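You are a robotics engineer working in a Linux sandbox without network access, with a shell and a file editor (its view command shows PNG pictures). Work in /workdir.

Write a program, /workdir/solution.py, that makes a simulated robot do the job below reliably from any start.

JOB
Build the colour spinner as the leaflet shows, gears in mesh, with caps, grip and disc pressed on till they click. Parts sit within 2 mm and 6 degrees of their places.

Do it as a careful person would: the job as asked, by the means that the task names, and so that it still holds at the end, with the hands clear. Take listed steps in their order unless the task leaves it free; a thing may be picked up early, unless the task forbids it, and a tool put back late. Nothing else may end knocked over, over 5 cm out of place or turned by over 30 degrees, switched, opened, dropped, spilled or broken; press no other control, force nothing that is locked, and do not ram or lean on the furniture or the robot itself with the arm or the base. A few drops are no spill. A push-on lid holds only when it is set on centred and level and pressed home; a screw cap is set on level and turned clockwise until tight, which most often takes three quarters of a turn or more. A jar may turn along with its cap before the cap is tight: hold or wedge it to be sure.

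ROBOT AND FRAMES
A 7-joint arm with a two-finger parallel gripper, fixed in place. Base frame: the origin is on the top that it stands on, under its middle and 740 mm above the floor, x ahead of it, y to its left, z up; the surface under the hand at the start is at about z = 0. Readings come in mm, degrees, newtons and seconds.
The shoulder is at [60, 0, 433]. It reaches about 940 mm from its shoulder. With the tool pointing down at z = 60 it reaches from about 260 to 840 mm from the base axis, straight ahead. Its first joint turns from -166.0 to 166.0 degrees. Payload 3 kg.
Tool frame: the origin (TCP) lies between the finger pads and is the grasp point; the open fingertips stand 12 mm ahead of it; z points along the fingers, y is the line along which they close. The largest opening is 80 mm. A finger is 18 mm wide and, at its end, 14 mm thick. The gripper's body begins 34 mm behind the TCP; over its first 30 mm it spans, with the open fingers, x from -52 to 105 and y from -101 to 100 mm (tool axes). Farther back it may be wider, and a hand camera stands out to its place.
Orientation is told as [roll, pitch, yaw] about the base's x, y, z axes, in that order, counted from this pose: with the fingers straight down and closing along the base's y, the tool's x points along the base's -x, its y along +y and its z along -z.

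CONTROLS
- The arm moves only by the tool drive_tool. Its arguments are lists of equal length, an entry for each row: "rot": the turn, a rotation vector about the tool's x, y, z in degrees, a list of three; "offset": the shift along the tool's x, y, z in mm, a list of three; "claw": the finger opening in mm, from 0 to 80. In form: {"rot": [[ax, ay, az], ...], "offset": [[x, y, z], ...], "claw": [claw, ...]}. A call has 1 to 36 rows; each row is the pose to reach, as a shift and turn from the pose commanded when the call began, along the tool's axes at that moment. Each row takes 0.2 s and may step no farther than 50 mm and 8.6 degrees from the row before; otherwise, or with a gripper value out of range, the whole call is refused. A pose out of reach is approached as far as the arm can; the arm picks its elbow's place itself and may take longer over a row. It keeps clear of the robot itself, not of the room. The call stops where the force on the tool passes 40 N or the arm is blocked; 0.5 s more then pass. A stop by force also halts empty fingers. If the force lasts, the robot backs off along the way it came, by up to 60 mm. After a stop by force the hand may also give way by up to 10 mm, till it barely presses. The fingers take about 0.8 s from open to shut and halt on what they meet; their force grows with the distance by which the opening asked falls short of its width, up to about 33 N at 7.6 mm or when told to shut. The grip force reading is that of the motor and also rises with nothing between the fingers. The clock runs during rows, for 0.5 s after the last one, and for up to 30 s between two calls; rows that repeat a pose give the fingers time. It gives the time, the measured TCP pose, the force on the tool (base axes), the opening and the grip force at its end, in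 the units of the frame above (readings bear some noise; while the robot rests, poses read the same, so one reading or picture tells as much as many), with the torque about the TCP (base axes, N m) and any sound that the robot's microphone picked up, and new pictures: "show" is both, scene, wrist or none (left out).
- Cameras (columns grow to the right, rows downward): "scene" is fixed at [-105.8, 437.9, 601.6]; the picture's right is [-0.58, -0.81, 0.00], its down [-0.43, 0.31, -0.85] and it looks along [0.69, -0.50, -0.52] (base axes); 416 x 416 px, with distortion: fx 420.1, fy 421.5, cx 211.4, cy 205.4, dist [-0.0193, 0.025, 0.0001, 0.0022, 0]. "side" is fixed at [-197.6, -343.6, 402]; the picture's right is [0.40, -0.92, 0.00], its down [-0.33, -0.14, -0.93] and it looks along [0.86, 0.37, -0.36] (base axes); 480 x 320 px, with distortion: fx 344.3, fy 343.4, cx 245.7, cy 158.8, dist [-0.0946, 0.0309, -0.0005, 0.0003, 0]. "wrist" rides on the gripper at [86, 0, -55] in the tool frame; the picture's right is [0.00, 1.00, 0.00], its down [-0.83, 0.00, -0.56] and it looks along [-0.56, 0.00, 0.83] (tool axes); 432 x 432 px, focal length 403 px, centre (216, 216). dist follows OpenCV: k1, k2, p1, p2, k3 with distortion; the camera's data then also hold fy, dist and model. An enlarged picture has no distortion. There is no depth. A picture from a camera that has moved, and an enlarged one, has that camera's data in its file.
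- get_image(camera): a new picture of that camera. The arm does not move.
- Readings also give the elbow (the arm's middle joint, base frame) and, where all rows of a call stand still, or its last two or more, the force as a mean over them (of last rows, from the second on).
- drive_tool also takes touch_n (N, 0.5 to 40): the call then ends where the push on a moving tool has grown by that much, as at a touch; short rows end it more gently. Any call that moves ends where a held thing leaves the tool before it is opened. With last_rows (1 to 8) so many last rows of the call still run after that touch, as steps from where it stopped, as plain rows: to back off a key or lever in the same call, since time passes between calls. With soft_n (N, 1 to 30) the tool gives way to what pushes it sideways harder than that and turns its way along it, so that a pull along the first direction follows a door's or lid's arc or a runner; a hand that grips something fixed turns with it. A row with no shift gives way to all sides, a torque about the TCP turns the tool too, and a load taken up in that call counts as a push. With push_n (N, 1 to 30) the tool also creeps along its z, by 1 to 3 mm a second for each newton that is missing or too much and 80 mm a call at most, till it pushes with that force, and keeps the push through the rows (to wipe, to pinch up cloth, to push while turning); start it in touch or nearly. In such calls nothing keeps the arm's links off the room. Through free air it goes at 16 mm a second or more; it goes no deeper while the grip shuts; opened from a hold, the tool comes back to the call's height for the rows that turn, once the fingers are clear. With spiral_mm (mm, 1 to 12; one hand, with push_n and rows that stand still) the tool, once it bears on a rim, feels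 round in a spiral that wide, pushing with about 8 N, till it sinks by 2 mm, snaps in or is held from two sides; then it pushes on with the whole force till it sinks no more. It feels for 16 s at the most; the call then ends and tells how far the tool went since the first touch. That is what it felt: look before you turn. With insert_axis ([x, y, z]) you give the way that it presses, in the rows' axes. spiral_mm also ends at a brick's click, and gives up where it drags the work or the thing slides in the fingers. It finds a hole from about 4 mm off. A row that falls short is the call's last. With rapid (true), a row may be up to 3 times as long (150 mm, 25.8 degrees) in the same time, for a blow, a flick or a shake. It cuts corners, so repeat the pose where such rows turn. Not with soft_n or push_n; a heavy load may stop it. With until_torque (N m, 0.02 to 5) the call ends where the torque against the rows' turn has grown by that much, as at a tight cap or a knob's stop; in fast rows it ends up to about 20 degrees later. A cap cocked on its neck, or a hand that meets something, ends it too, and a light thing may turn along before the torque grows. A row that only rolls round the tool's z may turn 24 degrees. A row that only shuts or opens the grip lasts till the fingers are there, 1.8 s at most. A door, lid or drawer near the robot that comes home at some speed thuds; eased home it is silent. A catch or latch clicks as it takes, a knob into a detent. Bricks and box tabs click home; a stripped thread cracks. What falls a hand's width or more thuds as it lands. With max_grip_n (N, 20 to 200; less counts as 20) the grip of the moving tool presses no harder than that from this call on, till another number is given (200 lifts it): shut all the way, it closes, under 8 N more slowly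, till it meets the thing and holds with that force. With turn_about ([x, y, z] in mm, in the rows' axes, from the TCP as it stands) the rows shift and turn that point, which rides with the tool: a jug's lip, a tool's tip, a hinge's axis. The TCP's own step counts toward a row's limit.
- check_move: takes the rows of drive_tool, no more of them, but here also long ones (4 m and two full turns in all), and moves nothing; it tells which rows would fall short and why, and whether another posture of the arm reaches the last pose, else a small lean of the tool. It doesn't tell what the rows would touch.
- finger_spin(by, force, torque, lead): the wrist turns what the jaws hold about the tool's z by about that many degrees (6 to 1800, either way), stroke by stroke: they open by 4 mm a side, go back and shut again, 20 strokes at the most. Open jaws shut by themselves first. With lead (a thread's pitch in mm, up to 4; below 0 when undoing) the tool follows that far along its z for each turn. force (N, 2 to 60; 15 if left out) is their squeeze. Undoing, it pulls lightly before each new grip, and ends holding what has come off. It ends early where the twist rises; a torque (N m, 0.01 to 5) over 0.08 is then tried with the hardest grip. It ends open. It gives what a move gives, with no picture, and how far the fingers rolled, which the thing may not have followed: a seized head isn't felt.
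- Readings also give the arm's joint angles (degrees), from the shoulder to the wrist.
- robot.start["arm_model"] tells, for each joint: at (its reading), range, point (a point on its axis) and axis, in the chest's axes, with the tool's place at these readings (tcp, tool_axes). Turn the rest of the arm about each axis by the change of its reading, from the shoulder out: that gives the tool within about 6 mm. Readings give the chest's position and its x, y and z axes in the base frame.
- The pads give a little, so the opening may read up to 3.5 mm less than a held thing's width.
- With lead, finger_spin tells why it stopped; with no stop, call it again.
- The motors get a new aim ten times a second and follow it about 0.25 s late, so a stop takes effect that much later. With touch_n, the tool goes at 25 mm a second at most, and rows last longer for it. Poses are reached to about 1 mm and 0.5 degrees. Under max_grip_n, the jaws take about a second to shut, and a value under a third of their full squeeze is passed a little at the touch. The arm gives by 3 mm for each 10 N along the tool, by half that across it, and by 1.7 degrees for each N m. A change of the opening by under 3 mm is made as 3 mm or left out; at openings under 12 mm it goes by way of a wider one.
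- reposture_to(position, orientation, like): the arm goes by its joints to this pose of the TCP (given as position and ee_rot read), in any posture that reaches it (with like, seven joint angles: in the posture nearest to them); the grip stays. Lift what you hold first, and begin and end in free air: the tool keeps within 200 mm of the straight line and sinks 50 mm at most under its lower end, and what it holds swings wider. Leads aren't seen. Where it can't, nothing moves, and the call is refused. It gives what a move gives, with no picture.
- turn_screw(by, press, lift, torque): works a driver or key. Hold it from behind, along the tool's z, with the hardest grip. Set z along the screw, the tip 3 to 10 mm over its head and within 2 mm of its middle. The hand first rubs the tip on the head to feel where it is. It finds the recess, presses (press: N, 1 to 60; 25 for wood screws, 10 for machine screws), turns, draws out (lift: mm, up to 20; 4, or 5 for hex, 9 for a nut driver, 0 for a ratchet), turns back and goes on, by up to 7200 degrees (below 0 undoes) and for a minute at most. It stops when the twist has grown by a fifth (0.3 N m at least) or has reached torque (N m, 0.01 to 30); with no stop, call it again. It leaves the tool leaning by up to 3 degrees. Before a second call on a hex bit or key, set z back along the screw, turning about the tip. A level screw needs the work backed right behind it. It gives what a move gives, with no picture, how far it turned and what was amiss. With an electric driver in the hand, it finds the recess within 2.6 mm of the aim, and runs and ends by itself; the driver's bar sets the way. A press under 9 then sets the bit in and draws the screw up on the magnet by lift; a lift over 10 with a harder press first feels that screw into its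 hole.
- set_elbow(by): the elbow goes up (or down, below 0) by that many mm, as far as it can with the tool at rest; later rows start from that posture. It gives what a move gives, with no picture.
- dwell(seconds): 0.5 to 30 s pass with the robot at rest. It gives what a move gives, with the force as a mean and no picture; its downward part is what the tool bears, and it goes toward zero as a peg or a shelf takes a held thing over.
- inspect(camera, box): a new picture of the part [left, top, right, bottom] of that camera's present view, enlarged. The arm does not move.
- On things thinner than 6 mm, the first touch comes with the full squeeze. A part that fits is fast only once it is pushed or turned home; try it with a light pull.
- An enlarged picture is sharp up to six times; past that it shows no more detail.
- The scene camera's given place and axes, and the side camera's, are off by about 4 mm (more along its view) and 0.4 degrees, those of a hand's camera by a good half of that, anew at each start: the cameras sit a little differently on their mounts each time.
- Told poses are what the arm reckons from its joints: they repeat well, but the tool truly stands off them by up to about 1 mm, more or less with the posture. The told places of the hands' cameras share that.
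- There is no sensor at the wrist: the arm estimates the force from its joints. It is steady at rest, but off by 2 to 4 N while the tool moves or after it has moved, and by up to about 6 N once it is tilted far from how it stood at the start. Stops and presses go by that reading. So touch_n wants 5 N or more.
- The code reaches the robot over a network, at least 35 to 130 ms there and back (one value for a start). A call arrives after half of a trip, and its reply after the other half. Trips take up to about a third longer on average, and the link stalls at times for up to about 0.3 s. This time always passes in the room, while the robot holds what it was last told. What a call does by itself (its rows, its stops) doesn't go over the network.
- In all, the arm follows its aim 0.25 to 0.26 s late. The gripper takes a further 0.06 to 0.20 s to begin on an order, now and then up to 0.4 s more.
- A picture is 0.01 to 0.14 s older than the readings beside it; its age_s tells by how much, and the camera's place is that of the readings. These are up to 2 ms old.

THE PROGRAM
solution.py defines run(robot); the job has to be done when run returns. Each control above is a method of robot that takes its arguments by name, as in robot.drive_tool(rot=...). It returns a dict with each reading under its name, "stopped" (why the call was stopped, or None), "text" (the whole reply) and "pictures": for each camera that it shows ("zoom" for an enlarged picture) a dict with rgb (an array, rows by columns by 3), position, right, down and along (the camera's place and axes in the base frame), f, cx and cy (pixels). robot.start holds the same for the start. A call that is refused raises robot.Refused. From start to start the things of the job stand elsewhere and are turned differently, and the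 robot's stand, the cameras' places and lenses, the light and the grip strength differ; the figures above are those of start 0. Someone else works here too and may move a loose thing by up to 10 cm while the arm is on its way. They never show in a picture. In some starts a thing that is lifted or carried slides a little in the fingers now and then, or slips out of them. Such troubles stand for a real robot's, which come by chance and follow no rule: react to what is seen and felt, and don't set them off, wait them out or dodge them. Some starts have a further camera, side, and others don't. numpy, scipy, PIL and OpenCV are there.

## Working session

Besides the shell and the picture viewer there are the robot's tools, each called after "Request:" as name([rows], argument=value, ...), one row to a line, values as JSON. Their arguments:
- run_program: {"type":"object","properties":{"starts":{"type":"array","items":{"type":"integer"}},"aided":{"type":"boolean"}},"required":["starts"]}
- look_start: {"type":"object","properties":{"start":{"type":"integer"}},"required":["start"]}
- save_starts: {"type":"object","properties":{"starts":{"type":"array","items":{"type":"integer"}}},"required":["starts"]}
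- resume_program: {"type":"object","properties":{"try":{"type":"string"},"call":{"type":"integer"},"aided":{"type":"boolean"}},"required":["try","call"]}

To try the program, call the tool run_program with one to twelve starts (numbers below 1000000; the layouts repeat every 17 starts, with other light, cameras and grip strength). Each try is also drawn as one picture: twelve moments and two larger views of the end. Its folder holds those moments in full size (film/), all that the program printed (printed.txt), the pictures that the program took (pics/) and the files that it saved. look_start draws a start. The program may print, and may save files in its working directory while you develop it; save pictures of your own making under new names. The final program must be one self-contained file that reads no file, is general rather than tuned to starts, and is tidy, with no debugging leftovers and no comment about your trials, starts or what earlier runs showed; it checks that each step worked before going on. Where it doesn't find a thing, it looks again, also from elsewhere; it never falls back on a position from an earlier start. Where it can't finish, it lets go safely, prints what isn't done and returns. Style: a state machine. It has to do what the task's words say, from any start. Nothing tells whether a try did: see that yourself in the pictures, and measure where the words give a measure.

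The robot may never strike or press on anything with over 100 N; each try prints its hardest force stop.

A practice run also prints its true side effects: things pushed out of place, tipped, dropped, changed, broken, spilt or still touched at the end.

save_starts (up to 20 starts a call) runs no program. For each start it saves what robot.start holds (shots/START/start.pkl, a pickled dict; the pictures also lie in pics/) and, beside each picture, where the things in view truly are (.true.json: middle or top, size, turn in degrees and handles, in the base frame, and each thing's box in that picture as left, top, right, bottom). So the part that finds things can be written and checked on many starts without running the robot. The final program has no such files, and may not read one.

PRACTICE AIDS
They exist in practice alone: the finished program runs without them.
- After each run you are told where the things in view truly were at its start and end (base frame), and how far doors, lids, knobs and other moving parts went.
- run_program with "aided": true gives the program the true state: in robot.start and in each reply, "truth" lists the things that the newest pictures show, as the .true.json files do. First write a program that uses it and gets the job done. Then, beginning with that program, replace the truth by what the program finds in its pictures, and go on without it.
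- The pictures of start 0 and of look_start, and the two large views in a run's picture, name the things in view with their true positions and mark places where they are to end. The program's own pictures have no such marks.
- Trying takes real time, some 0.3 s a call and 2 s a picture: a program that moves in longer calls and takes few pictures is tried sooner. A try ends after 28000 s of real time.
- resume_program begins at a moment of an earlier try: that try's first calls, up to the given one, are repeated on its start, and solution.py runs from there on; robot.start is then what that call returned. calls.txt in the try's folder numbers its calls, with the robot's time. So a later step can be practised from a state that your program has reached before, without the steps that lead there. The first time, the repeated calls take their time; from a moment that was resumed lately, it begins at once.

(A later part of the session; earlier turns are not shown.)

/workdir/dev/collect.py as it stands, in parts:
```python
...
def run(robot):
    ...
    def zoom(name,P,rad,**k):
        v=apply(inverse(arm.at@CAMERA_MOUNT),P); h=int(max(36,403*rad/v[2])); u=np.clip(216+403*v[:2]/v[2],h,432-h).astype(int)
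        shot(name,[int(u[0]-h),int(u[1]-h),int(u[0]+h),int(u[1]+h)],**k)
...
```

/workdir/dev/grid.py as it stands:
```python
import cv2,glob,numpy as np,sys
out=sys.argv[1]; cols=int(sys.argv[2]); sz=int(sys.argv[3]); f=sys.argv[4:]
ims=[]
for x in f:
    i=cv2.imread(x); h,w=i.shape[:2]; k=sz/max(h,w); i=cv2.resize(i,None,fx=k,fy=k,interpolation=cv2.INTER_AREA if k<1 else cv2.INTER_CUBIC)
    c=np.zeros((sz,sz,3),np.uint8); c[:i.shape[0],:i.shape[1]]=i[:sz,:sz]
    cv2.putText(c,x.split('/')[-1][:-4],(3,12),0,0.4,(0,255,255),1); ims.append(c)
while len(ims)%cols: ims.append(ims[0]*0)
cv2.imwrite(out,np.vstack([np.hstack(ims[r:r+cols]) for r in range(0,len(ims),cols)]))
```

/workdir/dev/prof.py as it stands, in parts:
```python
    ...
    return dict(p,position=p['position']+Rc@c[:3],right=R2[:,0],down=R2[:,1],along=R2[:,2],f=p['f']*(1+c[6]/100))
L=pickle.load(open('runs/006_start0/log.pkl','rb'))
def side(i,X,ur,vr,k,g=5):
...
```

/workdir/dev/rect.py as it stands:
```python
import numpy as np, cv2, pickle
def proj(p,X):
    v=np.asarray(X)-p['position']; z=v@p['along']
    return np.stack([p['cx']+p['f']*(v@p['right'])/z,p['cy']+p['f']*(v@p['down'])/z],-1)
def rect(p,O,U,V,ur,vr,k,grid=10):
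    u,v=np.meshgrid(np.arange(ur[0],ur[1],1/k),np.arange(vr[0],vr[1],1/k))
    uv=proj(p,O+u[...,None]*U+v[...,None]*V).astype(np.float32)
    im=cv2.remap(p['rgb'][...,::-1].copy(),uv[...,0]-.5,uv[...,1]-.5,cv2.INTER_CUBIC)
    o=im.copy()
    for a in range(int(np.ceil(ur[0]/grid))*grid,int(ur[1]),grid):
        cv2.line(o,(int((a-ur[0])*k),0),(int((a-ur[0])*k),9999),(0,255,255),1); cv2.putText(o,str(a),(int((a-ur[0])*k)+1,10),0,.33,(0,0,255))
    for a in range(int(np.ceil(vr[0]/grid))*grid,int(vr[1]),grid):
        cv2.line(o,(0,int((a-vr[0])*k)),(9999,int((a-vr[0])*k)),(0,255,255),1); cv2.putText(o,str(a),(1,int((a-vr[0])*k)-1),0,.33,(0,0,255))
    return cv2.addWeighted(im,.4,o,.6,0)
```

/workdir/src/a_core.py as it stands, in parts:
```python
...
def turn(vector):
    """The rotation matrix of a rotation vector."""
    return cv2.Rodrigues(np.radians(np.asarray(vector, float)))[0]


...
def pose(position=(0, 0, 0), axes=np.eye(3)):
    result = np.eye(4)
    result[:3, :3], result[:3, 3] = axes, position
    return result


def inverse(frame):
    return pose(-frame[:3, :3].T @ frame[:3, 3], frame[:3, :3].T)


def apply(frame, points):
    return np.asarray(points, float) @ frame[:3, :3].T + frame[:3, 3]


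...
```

Request:
run_program(starts=[16], aided=true)

```text
start 16: the program crashed; ended at 41 s after 37 calls; force stops 0; side effects: none; picture: runs/009_start16/film.png
truly, at the start (base frame, mm): gear plate middle [392.0, 308.0, 46.0], turned -135.0 degrees; tall pinion middle [286.0, 365.0, 38.0], turned 141.0 degrees; short spacer middle [454.0, 532.0, 17.0], turned -118.0 degrees; medium spacer middle [319.0, 122.0, 10.0], turned -69.0 degrees; long spacer middle [499.0, 442.0, 27.0], turned 131.0 degrees; double gear middle [547.0, 515.0, 22.0], turned 50.0 degrees; double gear middle [216.0, 117.0, 22.0], turned -135.0 degrees; crank gear middle [291.0, 62.0, 13.0], turned 55.0 degrees; axle cap middle [433.0, 584.0, 7.0], turned 58.0 degrees; axle cap middle [447.0, 186.0, 7.0], turned 86.0 degrees; axle cap middle [65.0, 225.0, 7.0], turned -129.0 degrees; crank grip middle [532.0, 340.0, 8.0], turned 35.0 degrees; colour disc middle [401.0, 455.0, 18.0], turned -135.0 degrees; gear project board middle [364.0, 336.0, 10.0], turned -135.0 degrees; colour spinner leaflet middle [543.0, 52.0, 133.0], turned -139.0 degrees
truly, at the end (base frame, mm): gear plate middle [392.0, 308.0, 46.0], turned -135.0 degrees; tall pinion middle [286.0, 365.0, 38.0], turned 141.0 degrees; short spacer middle [454.0, 532.0, 17.0], turned -118.0 degrees; medium spacer middle [319.0, 122.0, 10.0], turned -69.0 degrees; long spacer middle [499.0, 442.0, 27.0], turned 131.0 degrees; double gear middle [547.0, 515.0, 22.0], turned 50.0 degrees; double gear middle [216.0, 117.0, 22.0], turned -135.0 degrees; crank gear middle [291.0, 62.0, 13.0], turned 55.0 degrees; axle cap middle [433.0, 584.0, 7.0], turned 58.0 degrees; axle cap middle [447.0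, 186.0, 7.0], turned 86.0 degrees; axle cap middle [65.0, 225.0, 7.0], turned -129.0 degrees; crank grip middle [532.0, 340.0, 8.0], turned 35.0 degrees; colour disc middle [401.0, 455.0, 18.0], turned -135.0 degrees; gear project board middle [364.0, 336.0, 10.0], turned -135.0 degrees; colour spinner leaflet middle [543.0, 52.0, 133.0], turned -139.0 degrees
   q [ 50.  -8.   0. 119.   2.  96.   4.] [ 57.  -8.  -6. 119.   2.  96.   5.]
   q [43. 38. -0. 68. -1. 98. -2.] [ 50.  39. -10.  68.   4.  98.  -5.]
   q [ 43.  15.  -0. 105.  -1.  94.  -2.] [ 52.  15. -10. 104.   0.  94.  -4.]
   q [ 41. -22.  -0. 148.  -2.  88.  -3.] [ 53. -22. -12. 148.  -5.  88.   0.]
   q [ 45.  14.  -0. 153.  -0.  13.  -0.] [ 53.  14.  -7. 153.   7.  14.  -6.]
   q [ 39.  18.  -0. 145.  -1.  17. -95.] [ 29.  18.   9. 145.  -9.  17. -89.]
   q [  45.   22.    0.  137.    0.   20. -180.] [  16.   25.   25.  136.  -28.   23. -160.]
   q [ 62.  20.  -7. 139. -47.  37. -38.] [ 58.  20.  -3. 138. -49.  38. -37.]
   q [ 44.  19.   0. 166.  -0. -21.  -0.] [ 84.  30. -50. 159. -57. -28.  54.]
   q [ 45.  26.   0. 145.   0.   9.  -0.] [ 27.  27.  12. 144. -28.  11.  21.]
Traceback (most recent call last):
  File "solution.py", line 382, in run
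    if look(apply(PL,(0,-15,22)),d,sl,[yaw+dy]): arm.rest(); zoom('plate',apply(PL,(0,-15,22)),95)
                                                             ~~~~^^^^^^^^^^^^^^^^^^^^^^^^^^^^^^^^^
  File "solution.py", line 337, in zoom
    shot(name,[int(u[0]-h),int(u[1]-h),int(u[0]+h),int(u[1]+h)],**k)
    ~~~~^^^^^^^^^^^^^^^^^^^^^^^^^^^^^^^^^^^^^^^^^^^^^^^^^^^^^^^^^^^^
  File "solution.py", line 333, in shot
    r=robot.get_image(camera='wrist') if box is None else robot.inspect(camera='wrist',box=box)
                                                          ~~~~~~~~~~~~~^^^^^^^^^^^^^^^^^^^^^^^^
Refused: -18 is not a number from 0 to 432
```

```bash
cd /workdir; python3 dev/grid.py pics/g.png 4 340 $(ls runs/009_start16/pics/*wrist.png | tail -n +2 | head -8)
```

```text
(no output)
```

View /workdir/pics/g.png

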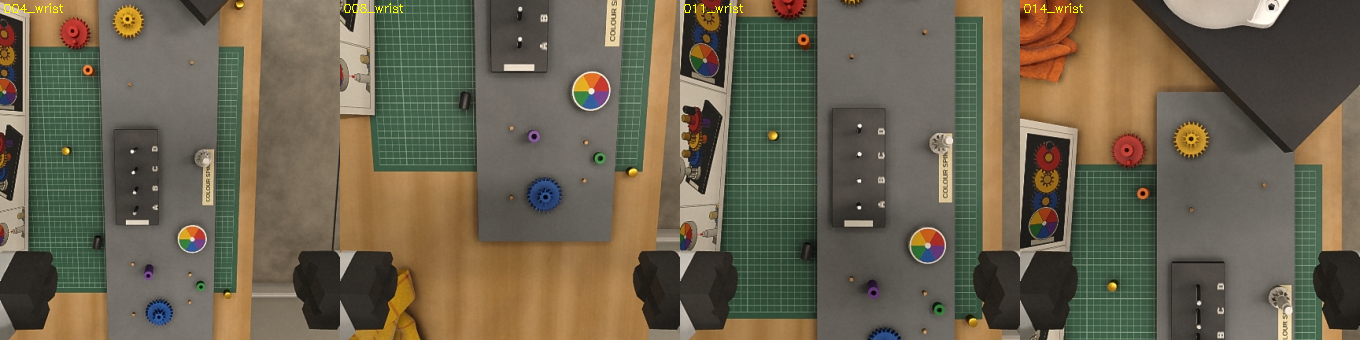

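```bash
cd /workdir; sed -i 's/h=int(max(36,403\*rad\/v\[2\]))/h=int(min(215,max(36,403*rad\/v[2])))/; s/^        print(.   q.,np.round(q).*$/        open("q.txt","a").write(f"{np.round(q)} {np.round(arm.reply["joint angles"])}\\n")/' dev/collect.py; grep -n "q.txt" dev/collect.py; cat src/a_core.py src/b_robot.py dev/collect.py > solution.py
```

```text
35:        open("q.txt","a").write(f"{np.round(q)} {np.round(arm.reply["joint angles"])}\n")
```

Request:
run_program(starts=[18,19,21,22,28,31,32,33], aided=true)

```text
start 18: the program ran to its end; ended at 72 s after 81 calls; force stops 0; side effects: none; picture: runs/010_start18/film.png
truly, at the start (base frame, mm): gear plate middle [308.0, -392.0, 46.0], turned 135.0 degrees; tall pinion middle [327.0, -580.0, 11.0], turned -55.0 degrees; short spacer middle [617.0, -459.0, 5.0], turned -30.0 degrees; medium spacer middle [205.0, -188.0, 22.0], turned -157.0 degrees; long spacer middle [542.0, -463.0, 27.0], turned -125.0 degrees; double gear middle [494.0, -535.0, 22.0], turned 32.0 degrees; double gear middle [117.0, -216.0, 22.0], turned 135.0 degrees; crank gear middle [187.0, -286.0, 25.0], turned 135.0 degrees; axle cap middle [583.0, -425.0, 7.0], turned -48.0 degrees; axle cap middle [215.0, -478.0, 7.0], turned -174.0 degrees; axle cap middle [210.0, -101.0, 19.0], turned 178.0 degrees; crank grip middle [329.0, -523.0, 8.0], turned 15.0 degrees; colour disc middle [455.0, -401.0, 18.0], turned 135.0 degrees; colour spinner leaflet middle [28.0, -511.0, 133.0], turned 129.0 degrees; gear project board middle [336.0, -364.0, 10.0], turned 135.0 degrees; orange t-shirt middle [-204.0, -274.0, 32.0], its own corners (two of the hem, then the upper outer ends) [[-152.0, -215.0, 1.0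], [-196.0, -272.0, 1.0], [-309.0, -239.0, 1.0], [-111.0, -289.0, 1.0]], the middle of its top edge [-279.0, -317.0, 5.0], 20% lying open
truly, at the end (base frame, mm): gear plate middle [308.0, -392.0, 46.0], turned 135.0 degrees; tall pinion middle [327.0, -580.0, 11.0], turned -55.0 degrees; short spacer middle [617.0, -459.0, 5.0], turned -30.0 degrees; medium spacer middle [205.0, -188.0, 22.0], turned -157.0 degrees; long spacer middle [542.0, -463.0, 27.0], turned -125.0 degrees; double gear middle [494.0, -535.0, 22.0], turned 32.0 degrees; double gear middle [117.0, -216.0, 22.0], turned 135.0 degrees; crank gear middle [187.0, -286.0, 25.0], turned 135.0 degrees; axle cap middle [583.0, -425.0, 7.0], turned -48.0 degrees; axle cap middle [215.0, -478.0, 7.0], turned -174.0 degrees; axle cap middle [210.0, -101.0, 19.0], turned 178.0 degrees; crank grip middle [329.0, -523.0, 8.0], turned 15.0 degrees; colour disc middle [455.0, -401.0, 18.0], turned 135.0 degrees; gear project board middle [336.0, -364.0, 10.0], turned 135.0 degrees; colour spinner leaflet middle [28.0, -511.0, 133.0], turned 129.0 degrees; orange t-shirt middle [-204.0, -274.0, 32.0], its own corners (two of the hem, then the upper outer ends) [[-152.0, -215.0, 1.0], [-196.0, -272.0, 1.0], [-309.0, -239.0, 1.0], [-111.0, -289.0, 1.0]], the middle of its top edge [-279.0, -317.0, 5.0], 20% lying open
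  not arrived [ -8.  -28.9   0.3] stopped in row 8: the arm was blocked (arm near the robot's body); the commanded pose is now the measured one
  cannot follow [ 202. -180.  126.] [ -56.    9.    6.  171.   42.   20. -177.] [-125.7, 3.2, 31.2, 171.6, -105.9, 8.1, -36.1]
  reposture False
  not arrived [-63.8 -42.5  20.2] None

start 19: the program ran to its end; ended at 69 s after 79 calls; force stops 0; side effects: none; picture: runs/010_start19/film.png
truly, at the start (base frame, mm): gear plate middle [392.0, 308.0, 46.0], turned -135.0 degrees; tall pinion middle [494.0, 378.0, 38.0], turned -132.0 degrees; short spacer middle [453.0, 544.0, 17.0], turned 32.0 degrees; medium spacer middle [213.0, 196.0, 22.0], turned -68.0 degrees; long spacer middle [472.0, 627.0, 15.0], turned 14.0 degrees; double gear middle [528.0, 475.0, 22.0], turned 56.0 degrees; double gear middle [216.0, 117.0, 22.0], turned -135.0 degrees; crank gear middle [287.0, 82.0, 19.0], turned -147.0 degrees; axle cap middle [435.0, 592.0, 7.0], turned 40.0 degrees; axle cap middle [337.0, 428.0, 19.0], turned -171.0 degrees; axle cap middle [139.0, 226.0, 19.0], turned 140.0 degrees; crank grip middle [307.0, 239.0, 19.0], turned -32.0 degrees; colour disc middle [401.0, 455.0, 18.0], turned -135.0 degrees; gear project board middle [364.0, 336.0, 10.0], turned -135.0 degrees
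truly, at the end (base frame, mm): gear plate middle [392.0, 308.0, 46.0], turned -135.0 degrees; tall pinion middle [494.0, 378.0, 38.0], turned -132.0 degrees; short spacer middle [453.0, 544.0, 17.0], turned 32.0 degrees; medium spacer middle [213.0, 196.0, 22.0], turned -68.0 degrees; long spacer middle [472.0, 627.0, 15.0], turned 14.0 degrees; double gear middle [528.0, 475.0, 22.0], turned 56.0 degrees; double gear middle [216.0, 117.0, 22.0], turned -135.0 degrees; crank gear middle [287.0, 82.0, 19.0], turned -147.0 degrees; axle cap middle [435.0, 592.0, 7.0], turned 40.0 degrees; axle cap middle [337.0, 428.0, 19.0], turned -171.0 degrees; axle cap middle [139.0, 226.0, 19.0], turned 140.0 degrees; crank grip middle [307.0, 239.0, 19.0], turned -32.0 degrees; colour disc middle [401.0, 455.0, 18.0], turned -135.0 degrees; colour spinner leaflet middle [571.0, 74.0, 133.0], turned -132.0 degrees; orange t-shirt middle [274.0, -204.0, 32.0], its own corners (two of the hem, then the upper outer ends) [[215.0, -152.0, 1.0], [272.0, -196.0, 1.0], [239.0, -309.0, 1.0], [289.0, -111.0, 1.0]], the middle of its top edge [317.0, -279.0, 5.0], 20% lying open; gear project board middle [364.0, 336.0, 10.0], turned -135.0 degrees

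start 21: the program ran to its end; ended at 69 s after 79 calls; force stops 0; side effects: none; picture: runs/010_start21/film.png
truly, at the start (base frame, mm): gear plate middle [390.0, 308.0, 46.0], turned -135.0 degrees; tall pinion middle [307.0, 368.0, 38.0], turned 89.0 degrees; short spacer middle [479.0, 442.0, 17.0], turned 138.0 degrees; medium spacer middle [217.0, 193.0, 22.0], turned -38.0 degrees; long spacer middle [458.0, 549.0, 27.0], turned -92.0 degrees; double gear middle [542.0, 497.0, 22.0], turned -107.0 degrees; double gear middle [212.0, 118.0, 22.0], turned -135.0 degrees; crank gear middle [287.0, 144.0, 25.0], turned 36.0 degrees; axle cap middle [492.0, 567.0, 19.0], turned 69.0 degrees; axle cap middle [513.0, 401.0, 19.0], turned 50.0 degrees; axle cap middle [101.0, 231.0, 7.0], turned -135.0 degrees; crank grip middle [544.0, 309.0, 8.0], turned 163.0 degrees; colour disc middle [399.0, 455.0, 18.0], turned -135.0 degrees; gear project board middle [362.0, 336.0, 10.0], turned -135.0 degrees
truly, at the end (base frame, mm): gear plate middle [390.0, 308.0, 46.0], turned -135.0 degrees; tall pinion middle [307.0, 368.0, 38.0], turned 89.0 degrees; short spacer middle [479.0, 442.0, 17.0], turned 138.0 degrees; medium spacer middle [217.0, 193.0, 22.0], turned -38.0 degrees; long spacer middle [458.0, 549.0, 27.0], turned -92.0 degrees; double gear middle [542.0, 497.0, 22.0], turned -107.0 degrees; double gear middle [212.0, 118.0, 22.0], turned -135.0 degrees; crank gear middle [287.0, 144.0, 25.0], turned 36.0 degrees; axle cap middle [492.0, 567.0, 19.0], turned 69.0 degrees; axle cap middle [513.0, 401.0, 19.0], turned 50.0 degrees; axle cap middle [101.0, 231.0, 7.0], turned -135.0 degrees; crank grip middle [544.0,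 309.0, 8.0], turned 163.0 degrees; colour disc middle [399.0, 455.0, 18.0], turned -135.0 degrees; gear project board middle [362.0, 336.0, 10.0], turned -135.0 degrees; colour spinner leaflet middle [599.0, 108.0, 133.0], turned -138.0 degrees; orange t-shirt middle [274.0, -204.0, 32.0], its own corners (two of the hem, then the upper outer ends) [[215.0, -152.0, 1.0], [272.0, -196.0, 1.0], [239.0, -309.0, 1.0], [289.0, -111.0, 1.0]], the middle of its top edge [317.0, -279.0, 5.0], 20% lying open

start 22: the program ran to its end; ended at 66 s after 79 calls; force stops 0; side effects: none; picture: runs/010_start22/film.png
truly, at the start (base frame, mm): gear plate middle [495.0, -60.0, 46.0], turned -180.0 degrees; tall pinion middle [646.0, -142.0, 26.0], turned 55.0 degrees; short spacer middle [740.0, 115.0, 5.0], turned -105.0 degrees; medium spacer middle [270.0, 0.0, 22.0], turned -52.0 degrees; long spacer middle [695.0, 105.0, 15.0], turned 75.0 degrees; double gear middle [729.0, -10.0, 22.0], turned 157.0 degrees; double gear middle [235.0, -70.0, 22.0], turned -180.0 degrees; crank gear middle [326.0, -113.0, 25.0], turned 130.0 degrees; axle cap middle [660.0, 41.0, 19.0], turned -165.0 degrees; axle cap middle [553.0, 55.0, 19.0], turned 29.0 degrees; axle cap middle [212.0, 65.0, 19.0], turned 92.0 degrees; crank grip middle [385.0, -9.0, 20.0], turned 95.0 degrees; colour disc middle [605.0, 38.0, 18.0], turned -180.0 degrees; colour spinner leaflet middle [531.0, -338.0, 133.0], turned -172.0 degrees; gear project board middle [495.0, -20.0, 10.0], turned 180.0 degrees
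truly, at the end (base frame, mm): gear plate middle [495.0, -60.0, 46.0], turned -180.0 degrees; tall pinion middle [646.0, -142.0, 26.0], turned 55.0 degrees; short spacer middle [740.0, 115.0, 5.0], turned -105.0 degrees; medium spacer middle [270.0, 0.0, 22.0], turned -52.0 degrees; long spacer middle [695.0, 105.0, 15.0], turned 75.0 degrees; double gear middle [729.0, -10.0, 22.0], turned 157.0 degrees; double gear middle [235.0, -70.0, 22.0], turned -180.0 degrees; crank gear middle [326.0, -113.0, 25.0], turned 130.0 degrees; axle cap middle [660.0, 41.0, 19.0], turned -165.0 degrees; axle cap middle [553.0, 55.0, 19.0], turned 29.0 degrees; axle cap middle [212.0, 65.0, 19.0], turned 92.0 degrees; crank grip middle [385.0, -9.0, 20.0], turned 95.0 degrees; colour disc middle [605.0, 38.0, 18.0], turned -180.0 degrees; gear project board middle [495.0, -20.0, 10.0], turned 180.0 degrees

start 28: the program ran to its end; ended at 67 s after 79 calls; force stops 0; side effects: none; picture: runs/010_start28/film.png
truly, at the start (base frame, mm): gear plate middle [343.0, -357.0, 46.0], turned 135.0 degrees; tall pinion middle [333.0, -223.0, 38.0], turned -35.0 degrees; short spacer middle [578.0, -428.0, 17.0], turned -18.0 degrees; medium spacer middle [247.0, -214.0, 22.0], turned 6.0 degrees; long spacer middle [491.0, -467.0, 27.0], turned 51.0 degrees; double gear middle [577.0, -543.0, 22.0], turned 136.0 degrees; double gear middle [152.0, -180.0, 22.0], turned 135.0 degrees; crank gear middle [161.0, -271.0, 22.0], turned 49.0 degrees; axle cap middle [652.0, -457.0, 7.0], turned 53.0 degrees; axle cap middle [259.0, -256.0, 19.0], turned -152.0 degrees; axle cap middle [192.0, -104.0, 19.0], turned -171.0 degrees; crank grip middle [374.0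, -255.0, 19.0], turned -69.0 degrees; colour disc middle [490.0, -366.0, 18.0], turned 135.0 degrees; colour spinner leaflet middle [240.0, -619.0, 133.0], turned 147.0 degrees; mug middle [-269.0, -460.0, 48.0], turned -175.0 degrees; orange t-shirt middle [-169.0, -239.0, 32.0], its own corners (two of the hem, then the upper outer ends) [[-116.0, -179.0, 1.0], [-161.0, -236.0, 1.0], [-273.0, -204.0, 1.0], [-76.0, -254.0, 1.0]], the middle of its top edge [-244.0, -282.0, 5.0], 20% lying open
truly, at the end (base frame, mm): gear plate middle [343.0, -357.0, 46.0], turned 135.0 degrees; tall pinion middle [333.0, -223.0, 38.0], turned -35.0 degrees; short spacer middle [578.0, -428.0, 17.0], turned -18.0 degrees; medium spacer middle [247.0, -214.0, 22.0], turned 6.0 degrees; long spacer middle [491.0, -467.0, 27.0], turned 51.0 degrees; double gear middle [577.0, -543.0, 22.0], turned 136.0 degrees; double gear middle [152.0, -180.0, 22.0], turned 135.0 degrees; crank gear middle [161.0, -271.0, 22.0], turned 49.0 degrees; axle cap middle [652.0, -457.0, 7.0], turned 53.0 degrees; axle cap middle [259.0, -256.0, 19.0], turned -152.0 degrees; axle cap middle [192.0, -104.0, 19.0], turned -171.0 degrees; crank grip middle [374.0, -255.0, 19.0], turned -69.0 degrees; colour disc middle [490.0, -366.0, 18.0], turned 135.0 degrees; gear project board middle [371.0, -329.0, 10.0], turned 135.0 degrees; orange t-shirt middle [-169.0, -239.0, 32.0], its own corners (two of the hem, then the upper outer ends) [[-116.0, -179.0, 1.0], [-161.0, -236.0, 1.0], [-273.0, -204.0, 1.0], [-76.0, -254.0, 1.0]], the middle of its top edge [-244.0, -282.0, 5.0], 20% lying open; colour spinner leaflet middle [240.0, -619.0, 133.0], turned 147.0 degrees

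start 31: the program ran to its end; ended at 71 s after 79 calls; force stops 0; side effects: none; picture: runs/010_start31/film.png
truly, at the start (base frame, mm): gear plate middle [308.0, -393.0, 46.0], turned 135.0 degrees; tall pinion middle [338.0, -600.0, 11.0], turned 106.0 degrees; short spacer middle [612.0, -463.0, 5.0], turned 113.0 degrees; medium spacer middle [203.0, -237.0, 22.0], turned 55.0 degrees; long spacer middle [518.0, -388.0, 15.0], turned 101.0 degrees; double gear middle [471.0, -560.0, 22.0], turned 61.0 degrees; double gear middle [117.0, -216.0, 22.0], turned 135.0 degrees; crank gear middle [87.0, -323.0, 13.0], turned 54.0 degrees; axle cap middle [575.0, -423.0, 7.0], turned -98.0 degrees; axle cap middle [233.0, -272.0, 19.0], turned -62.0 degrees; axle cap middle [173.0, -175.0, 19.0], turned -117.0 degrees; crank grip middle [374.0, -279.0, 20.0], turned -152.0 degrees; colour disc middle [455.0, -401.0, 18.0], turned 135.0 degrees; gear project board middle [336.0, -364.0, 10.0], turned 135.0 degrees; colour spinner leaflet middle [143.0, -612.0, 133.0], turned 134.0 degrees
truly, at the end (base frame, mm): gear plate middle [308.0, -393.0, 46.0], turned 135.0 degrees; tall pinion middle [338.0, -600.0, 11.0], turned 106.0 degrees; short spacer middle [612.0, -463.0, 5.0], turned 113.0 degrees; medium spacer middle [203.0, -237.0, 22.0], turned 55.0 degrees; long spacer middle [518.0, -388.0, 15.0], turned 101.0 degrees; double gear middle [471.0, -560.0, 22.0], turned 61.0 degrees; double gear middle [117.0, -216.0, 22.0], turned 135.0 degrees; crank gear middle [87.0, -323.0, 13.0], turned 54.0 degrees; axle cap middle [575.0, -423.0, 7.0], turned -98.0 degrees; axle cap middle [233.0, -272.0, 19.0], turned -62.0 degrees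; axle cap middle [173.0, -175.0, 19.0], turned -117.0 degrees; crank grip middle [374.0, -279.0, 20.0], turned -152.0 degrees; colour disc middle [455.0, -401.0, 18.0], turned 135.0 degrees; gear project board middle [336.0, -364.0, 10.0], turned 135.0 degrees; colour spinner leaflet middle [143.0, -612.0, 133.0], turned 134.0 degrees; orange t-shirt middle [-204.0, -274.0, 32.0], its own corners (two of the hem, then the upper outer ends) [[-152.0, -215.0, 1.0], [-196.0, -272.0, 1.0], [-309.0, -239.0, 1.0], [-111.0, -289.0, 1.0]], the middle of its top edge [-279.0, -317.0, 5.0], 20% lying open

start 32: the program ran to its end; ended at 70 s after 81 calls; force stops 0; side effects: none; picture: runs/010_start32/film.png
truly, at the start (base frame, mm): gear plate middle [308.0, -393.0, 46.0], turned 135.0 degrees; tall pinion middle [390.0, -487.0, 38.0], turned 170.0 degrees; short spacer middle [567.0, -401.0, 5.0], turned 110.0 degrees; medium spacer middle [175.0, -291.0, 22.0], turned 120.0 degrees; long spacer middle [614.0, -487.0, 15.0], turned 124.0 degrees; double gear middle [488.0, -554.0, 22.0], turned 56.0 degrees; double gear middle [117.0, -216.0, 22.0], turned 135.0 degrees; crank gear middle [100.0, -313.0, 13.0], turned -129.0 degrees; axle cap middle [530.0, -509.0, 19.0], turned -76.0 degrees; axle cap middle [334.0, -287.0, 19.0], turned 66.0 degrees; axle cap middle [180.0, -117.0, 19.0], turned -102.0 degrees; crank grip middle [181.0, -368.0, 12.0], turned -94.0 degrees; colour disc middle [455.0, -401.0, 18.0], turned 135.0 degrees; gear project board middle [336.0, -364.0, 10.0], turned 135.0 degrees
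truly, at the end (base frame, mm): gear plate middle [308.0, -393.0, 46.0], turned 135.0 degrees; tall pinion middle [390.0, -487.0, 38.0], turned 170.0 degrees; short spacer middle [567.0, -401.0, 5.0], turned 110.0 degrees; medium spacer middle [175.0, -291.0, 22.0], turned 120.0 degrees; long spacer middle [614.0, -487.0, 15.0], turned 124.0 degrees; double gear middle [488.0, -554.0, 22.0], turned 56.0 degrees; double gear middle [117.0, -216.0, 22.0], turned 135.0 degrees; crank gear middle [100.0, -313.0, 13.0], turned -129.0 degrees; axle cap middle [530.0, -509.0, 19.0], turned -76.0 degrees; axle cap middle [334.0, -287.0, 19.0], turned 66.0 degrees; axle cap middle [180.0, -117.0, 19.0], turned -102.0 degrees; crank grip middle [181.0, -368.0, 12.0], turned -94.0 degrees; colour disc middle [455.0, -401.0, 18.0], turned 135.0 degrees; colour spinner leaflet middle [49.0, -490.0, 133.0], turned 129.0 degrees; gear project board middle [336.0, -364.0, 10.0], turned 135.0 degrees; orange t-shirt middle [-204.0, -274.0, 32.0], its own corners (two of the hem, then the upper outer ends) [[-152.0, -215.0, 1.0], [-196.0, -272.0, 1.0], [-309.0, -239.0, 1.0], [-111.0, -289.0, 1.0]], the middle of its top edge [-279.0, -317.0, 5.0], 20% lying open
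  cannot follow [ 172. -196.  126.] [ -64.    8.    4.  171.   34.   20. -178.] [-121.4, 3.1, 27.1, 171.7, -105.2, 8.0, -36.7]
  reposture False
  not arrived [-51.  -44.3  26.1] stopped in row 2: the arm was blocked (arm near the robot's body); the commanded pose is now the measured one

start 33: the program ran to its end; ended at 73 s after 79 calls; force stops 0; side effects: none; picture: runs/010_start33/film.png
truly, at the start (base frame, mm): gear plate middle [392.0, 308.0, 46.0], turned -135.0 degrees; tall pinion middle [286.0, 365.0, 38.0], turned 141.0 degrees; short spacer middle [454.0, 532.0, 17.0], turned -118.0 degrees; medium spacer middle [319.0, 122.0, 10.0], turned -69.0 degrees; long spacer middle [499.0, 442.0, 27.0], turned 131.0 degrees; double gear middle [547.0, 515.0, 22.0], turned 50.0 degrees; double gear middle [216.0, 117.0, 22.0], turned -135.0 degrees; crank gear middle [291.0, 62.0, 13.0], turned 55.0 degrees; axle cap middle [433.0, 584.0, 7.0], turned 58.0 degrees; axle cap middle [447.0, 186.0, 7.0], turned 86.0 degrees; axle cap middle [65.0, 225.0, 7.0], turned -129.0 degrees; crank grip middle [532.0, 340.0, 8.0], turned 35.0 degrees; colour disc middle [401.0, 455.0, 18.0], turned -135.0 degrees; gear project board middle [364.0, 336.0, 10.0], turned -135.0 degrees; colour spinner leaflet middle [543.0, 52.0, 133.0], turned -139.0 degrees
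truly, at the end (base frame, mm): gear plate middle [392.0, 308.0, 46.0], turned -135.0 degrees; tall pinion middle [286.0, 365.0, 38.0], turned 141.0 degrees; short spacer middle [454.0, 532.0, 17.0], turned -118.0 degrees; medium spacer middle [319.0, 122.0, 10.0], turned -69.0 degrees; long spacer middle [499.0, 442.0, 27.0], turned 131.0 degrees; double gear middle [547.0, 515.0, 22.0], turned 50.0 degrees; double gear middle [216.0, 117.0, 22.0], turned -135.0 degrees; crank gear middle [291.0, 62.0, 13.0], turned 55.0 degrees; axle cap middle [433.0, 584.0, 7.0], turned 58.0 degrees; axle cap middle [447.0, 186.0, 7.0], turned 86.0 degrees; axle cap middle [65.0, 225.0, 7.0], turned -129.0 degrees; crank grip middle [532.0, 340.0, 8.0], turned 35.0 degrees; colour disc middle [401.0, 455.0, 18.0], turned -135.0 degrees; gear project board middle [364.0, 336.0, 10.0], turned -135.0 degrees
```

```bash
cd /workdir; ls runs; cat runs/01[0-7]*/printed.txt
```

```text
002_start12
003_start10
004_start0
005_start0
006_start0
007_start0
008_start0
009_start16
010_start18
010_start19
010_start21
010_start22
010_start28
010_start31
010_start32
010_start33
  not arrived [ -8.  -28.9   0.3] stopped in row 8: the arm was blocked (arm near the robot's body); the commanded pose is now the measured one
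  cannot follow [ 202. -180.  126.] [ -56.    9.    6.  171.   42.   20. -177.] [-125.7, 3.2, 31.2, 171.6, -105.9, 8.1, -36.1]
  reposture False
  not arrived [-63.8 -42.5  20.2] None
  cannot follow [ 172. -196.  126.] [ -64.    8.    4.  171.   34.   20. -178.] [-121.4, 3.1, 27.1, 171.7, -105.2, 8.0, -36.7]
  reposture False
  not arrived [-51.  -44.3  26.1] stopped in row 2: the arm was blocked (arm near the robot's body); the commanded pose is now the measured one
```

```bash
cd /workdir; paste runs/010_start18/q.txt runs/010_start32/q.txt | tr -s ' ' | tail -9; cat > dev/data.py <<'E'
import pickle,glob,numpy as np,cv2
def load(pat='runs/010_*'):
    return {int(d.split('start')[1]):pickle.load(open(d+'/log.pkl','rb')) for d in sorted(glob.glob(pat))}
def sheet(ims,cols,sz,out='pics/g.png',labels=None):
    L=[]
    for n,i in enumerate(ims):
        h,w=i.shape[:2]; k=sz/max(h,w); i=cv2.resize(np.clip(i,0,255).astype(np.uint8),None,fx=k,fy=k,interpolation=cv2.INTER_AREA if k<1 else cv2.INTER_CUBIC)
        if i.ndim==2: i=np.dstack([i]*3)
        c=np.zeros((sz,sz,3),np.uint8); c[:min(sz,i.shape[0]),:min(sz,i.shape[1])]=i[:sz,:sz,::-1]
        if labels: cv2.putText(c,str(labels[n]),(3,12),0,0.4,(0,255,255),1)
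        L.append(c)
    while len(L)%cols: L.append(L[0]*0)
    cv2.imwrite(out,np.vstack([np.hstack(L[r:r+cols]) for r in range(0,len(L),cols)]))
E
python3 - <<'E'
import sys; sys.path.insert(0,'dev')
from data import *
D=load(); ims=[];lb=[]
for s,d in D.items():
    for e in d['log']:
        if e['name']=='part' and (e['truth']['tilt'] or e['truth']['name']=='crank grip' or (e['truth']['name']=='axle cap' and s in(21,33,28,19))): ims.append(e['pic']['rgb']); lb.append(f"{s} {e['truth']['centre'][:2]}")
sheet(ims,7,195,labels=lb)
E
```

```text
[-45. 38. -0. 108. -0. 34. -13.] [-78. 46. 36. 106. -39. 41. 11.]	[-39. 38. 0. 113. 0. 30. -7.] [-71. 44. 32. 110. -39. 37. 18.]
[-68. 37. -0. 113. -0. 30. -43.] [-102. 45. 35. 110. -40. 38. -17.]	[-58. 27. 0. 126. 0. 27. -33.] [-96. 34. 36. 123. -37. 34. -8.]
[-47. 27. -0. 130. -0. 22. -29.] [-90. 36. 39. 127. -45. 31. 2.]	[-47. 27. 0. 130. 0. 22. -29.] [-86. 34. 35. 128. -41. 30. -1.]
[-66. 32. -0. 122. -0. 25. -55.] [-105. 41. 37. 119. -45. 34. -25.]	[-50. 12. 0. 160. 0. 7. -39.] [-96. 17. 35. 157. -48. 13. -4.]
[-76. 25. -0. 138. -0. 17. -72.] [-120. 33. 37. 134. -48. 26. -38.]	[-77. 15. 0. 159. 0. 7. -73.] [-121. 20. 32. 155. -50. 13. -37.]
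[ -73. 7. -0. 168. 0. 4. -106.] [-134. 14. 47. 164. -57. 12. -65.]	[ -75. 8. 0. 168. 0. 4. -108.] [-128. 13. 39. 164. -55. 10. -68.]
[ -42. 4. -28. 169. -103. 5. -37.] [-119. 8. 42. 168. -93. 9. -46.]	[-62. 13. -33. 162. -72. 0. -62.] [-124. 13. 27. 160. -87. 12. -52.]
[ -66. 4. -27. 171. -108. 5. -32.] [-126. 3. 31. 172. -106. 8. -36.]	[ -67. 3. -27. 171. -107. 5. -33.] [-121. 3. 27. 172. -105. 8. -37.]
[ -56. 9. 6. 171. 42. 20. -177.] [-112. 6. 24. 173. -76. 6. -72.]	[ -64. 8. 4. 171. 34. 20. -178.] [-118. 4. 28. 172. -83. 11. -59.]
```

View /workdir/pics/g.png

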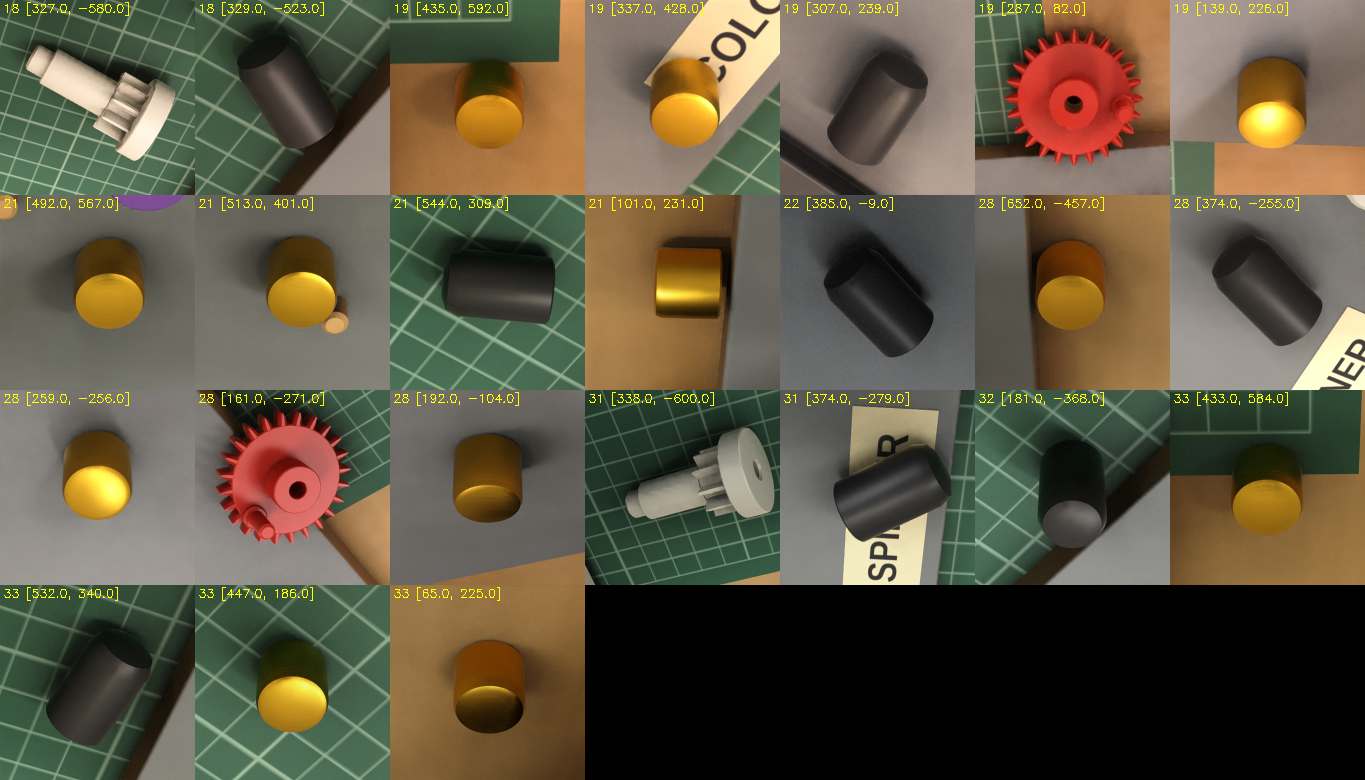

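```bash
cd /workdir; cat > dev/col.py <<'E'
import sys; sys.path.insert(0,'dev')
from data import *
from rect import proj
exec(open('src/a_core.py').read())
D=load()
def samp(p,P):
    uv=proj(p,P).astype(int); ok=(uv>=0).all(1)&(uv<432).all(1)&~((uv[:,1]>310)&(np.abs(uv[:,0]-216)>135)&(p['f']<405)); return p['rgb'][uv[ok,1],uv[ok,0]].astype(float)
rng=np.random.default_rng(0)
C={}
for s,d in D.items():
    t=[t for t in d['truth'] if t['name']=='gear plate'][0]; PL=pose(t['centre'][:2]+[0],turn(Z*t['yaw']))
    B=apply(PL,np.c_[rng.uniform(-320,320,3000),rng.uniform(-130,50,3000),np.full(3000,12)])
    meds=[np.median(samp(e['pic'],B),0) for e in d['log'] if e['name'] in('search','survey','look')]
    print(s,' '.join('%d/%.2f/%.2f'%(m[1],m[0]/m[1],m[2]/m[1]) for m in meds))
    w=meds[0]/meds[0][1]; r=''
    for i,e in enumerate(d['log']):
        p=e['pic']
        if e['name']=='survey':
            for n,P in (('mat',np.c_[rng.uniform(-150,150,300),rng.uniform(70,110,300),np.zeros(300)]),('wood',np.c_[rng.uniform(-400,-345,300),rng.uniform(-130,50,300),np.zeros(300)]),('board',np.c_[rng.uniform(-300,300,300),rng.uniform(-130,-50,300),np.full(300,12)]),('plate',np.c_[rng.uniform(-70,70,100),rng.uniform(15,35,100),np.full(100,22)])):
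                C.setdefault(n,[]).append(samp(p,apply(PL,P))/w)
        if e['name']=='part':
            t=e['truth']; n=t['name']
            if n=='double gear': n='yellow' if apply(inverse(PL),t['centre'])[0]>0 else 'blue'
            rad=16 if t['size'][0]>40 else 3
            C.setdefault(n,[]).append(samp(p,t['centre']+rng.uniform(-1,1,(200,3))*(rad,rad,3))/w)
            if d['log'][i-1]['name']=='look':
                P=t['centre']+rng.uniform(-1,1,(500,3))*(15,15,0); r+=' %.2f'%(samp(p,P).mean()/samp(d['log'][i-1]['pic'],P).mean())
    print('    zoom/wide',r)
im=np.full((800,900,3),255,np.uint8)
for n,v in C.items():
    v=np.vstack(v); u=np.log((v[:,0]+8)/(v[:,1]+8)); b=np.log((v[:,2]+8)/(v[:,1]+8))
    print('%-14s'%n,'u',np.round(np.percentile(u,[3,50,97]),2),'v',np.round(np.percentile(b,[3,50,97]),2),'G',np.round(np.percentile(v[:,1],[3,50,97])))
    if n=='colour disc': continue
    for x,y,c in zip(u,b,v): cv2.circle(im,(int(400+x*250),int(300-y*250)),1,tuple(int(k) for k in np.clip(c[::-1],0,230)),-1)
    cv2.putText(im,n,(int(400+np.median(u)*250),int(300-np.median(b)*250)),0,.45,(0,0,0))
cv2.imwrite('pics/g.png',im)
E
python3 dev/col.py
```

```text
18 130/1.09/0.93 128/1.09/0.94 121/1.11/0.93 127/1.09/0.91 122/1.09/0.93 132/1.09/0.92 143/1.08/0.93 139/1.09/0.94 140/1.11/0.91 137/1.12/0.91
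    zoom/wide  1.10 1.12 1.08 1.12 1.04 0.93
19 136/1.14/0.90 113/1.13/0.89 119/1.13/0.89 131/1.11/0.92 106/1.13/0.88 109/1.12/0.89 120/1.13/0.89 107/1.12/0.91 126/1.13/0.92 118/1.12/0.93
    zoom/wide  1.22 1.13 1.24 1.16 1.13 1.20
21 145/1.01/0.92 140/1.01/0.92 128/1.02/0.92 130/1.02/0.92 124/1.02/0.93 120/1.01/0.93 142/1.01/0.93 147/1.01/0.93 117/1.03/0.91 89/0.99/0.96
    zoom/wide  1.03 1.12 0.97 0.96 1.24 0.98
22 104/1.00/1.01 106/0.98/1.02 98/1.00/1.00 91/0.99/0.99 89/0.99/0.99 83/0.98/1.07 108/0.99/1.01 82/0.99/0.98 111/0.99/1.00 62/1.02/0.98
    zoom/wide  1.08 1.24 1.16 1.01 1.11 1.25
28 130/1.04/0.95 117/1.03/0.95 111/1.04/0.94 132/1.03/0.95 95/1.02/0.94 103/1.03/0.96 126/1.06/0.96 130/1.04/0.95 123/1.04/0.95 128/1.05/0.94
    zoom/wide  1.12 1.14 1.03 1.05 1.11 1.15
31 118/0.99/0.97 115/0.99/0.97 110/1.00/0.96 109/0.99/0.95 98/0.99/0.96 108/0.98/0.96 116/1.03/0.96 132/1.01/0.96 120/0.99/0.97 107/0.99/0.95
    zoom/wide  1.07 1.05 1.04 0.96 0.99 0.94
32 154/1.00/0.96 128/1.00/0.98 128/1.00/0.97 127/1.01/0.96 120/1.00/0.96 112/1.01/0.96 147/1.01/0.98 119/1.02/0.96 157/1.01/0.97 126/1.00/0.95
    zoom/wide  1.05 1.06 0.97 0.95 0.98 1.07
33 109/1.03/0.93 114/1.03/0.92 105/1.02/0.92 117/1.02/0.91 90/1.02/0.91 88/1.03/0.94 109/1.03/0.94 96/1.04/0.92 136/1.02/0.93 110/1.03/0.90
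    zoom/wide  1.23 1.32 1.37 1.14 1.06 1.26
mat            u [-0.4  -0.32 -0.19] v [-0.22 -0.16 -0.09] G [ 72. 111. 165.]
wood           u [0.2  0.24 0.28] v [-0.54 -0.45 -0.35] G [ 98. 126. 163.]
board          u [-0.04 -0.    0.12] v [-0.21  0.    0.05] G [ 84. 126. 219.]
plate          u [-0.01  0.02  0.04] v [-0.04 -0.01  0.02] G [ 63.  89. 111.]
short spacer   u [-1.04 -0.73 -0.  ] v [-0.86 -0.63 -0.16] G [  6.  92. 130.]
blue           u [-0.87 -0.47 -0.21] v [0.42 0.55 0.77] G [11. 58. 93.]
axle cap       u [-0.08  0.27  0.44] v [-1.67 -1.26 -0.63] G [ 33. 131. 254.]
long spacer    u [0.36 0.49 0.61] v [0.62 0.75 0.87] G [14. 29. 69.]
tall pinion    u [-0.    0.04  0.07] v [-0.15 -0.07 -0.03] G [ 83. 129. 230.]
colour disc    u [-0.89  0.26  1.16] v [-1.52 -0.66  0.75] G [ 43. 107. 220.]
crank grip     u [-0.13  0.03  0.06] v [-0.12 -0.01  0.07] G [ 14.  58. 105.]
crank gear     u [0.5  1.02 1.67] v [-0.31 -0.09  0.01] G [  7.  55. 115.]
medium spacer  u [0.45 0.69 1.03] v [-1.27 -0.93 -0.39] G [ 11.  88. 159.]
yellow         u [0.06 0.28 0.54] v [-2.36 -1.63 -0.56] G [ 39. 126. 208.]
```

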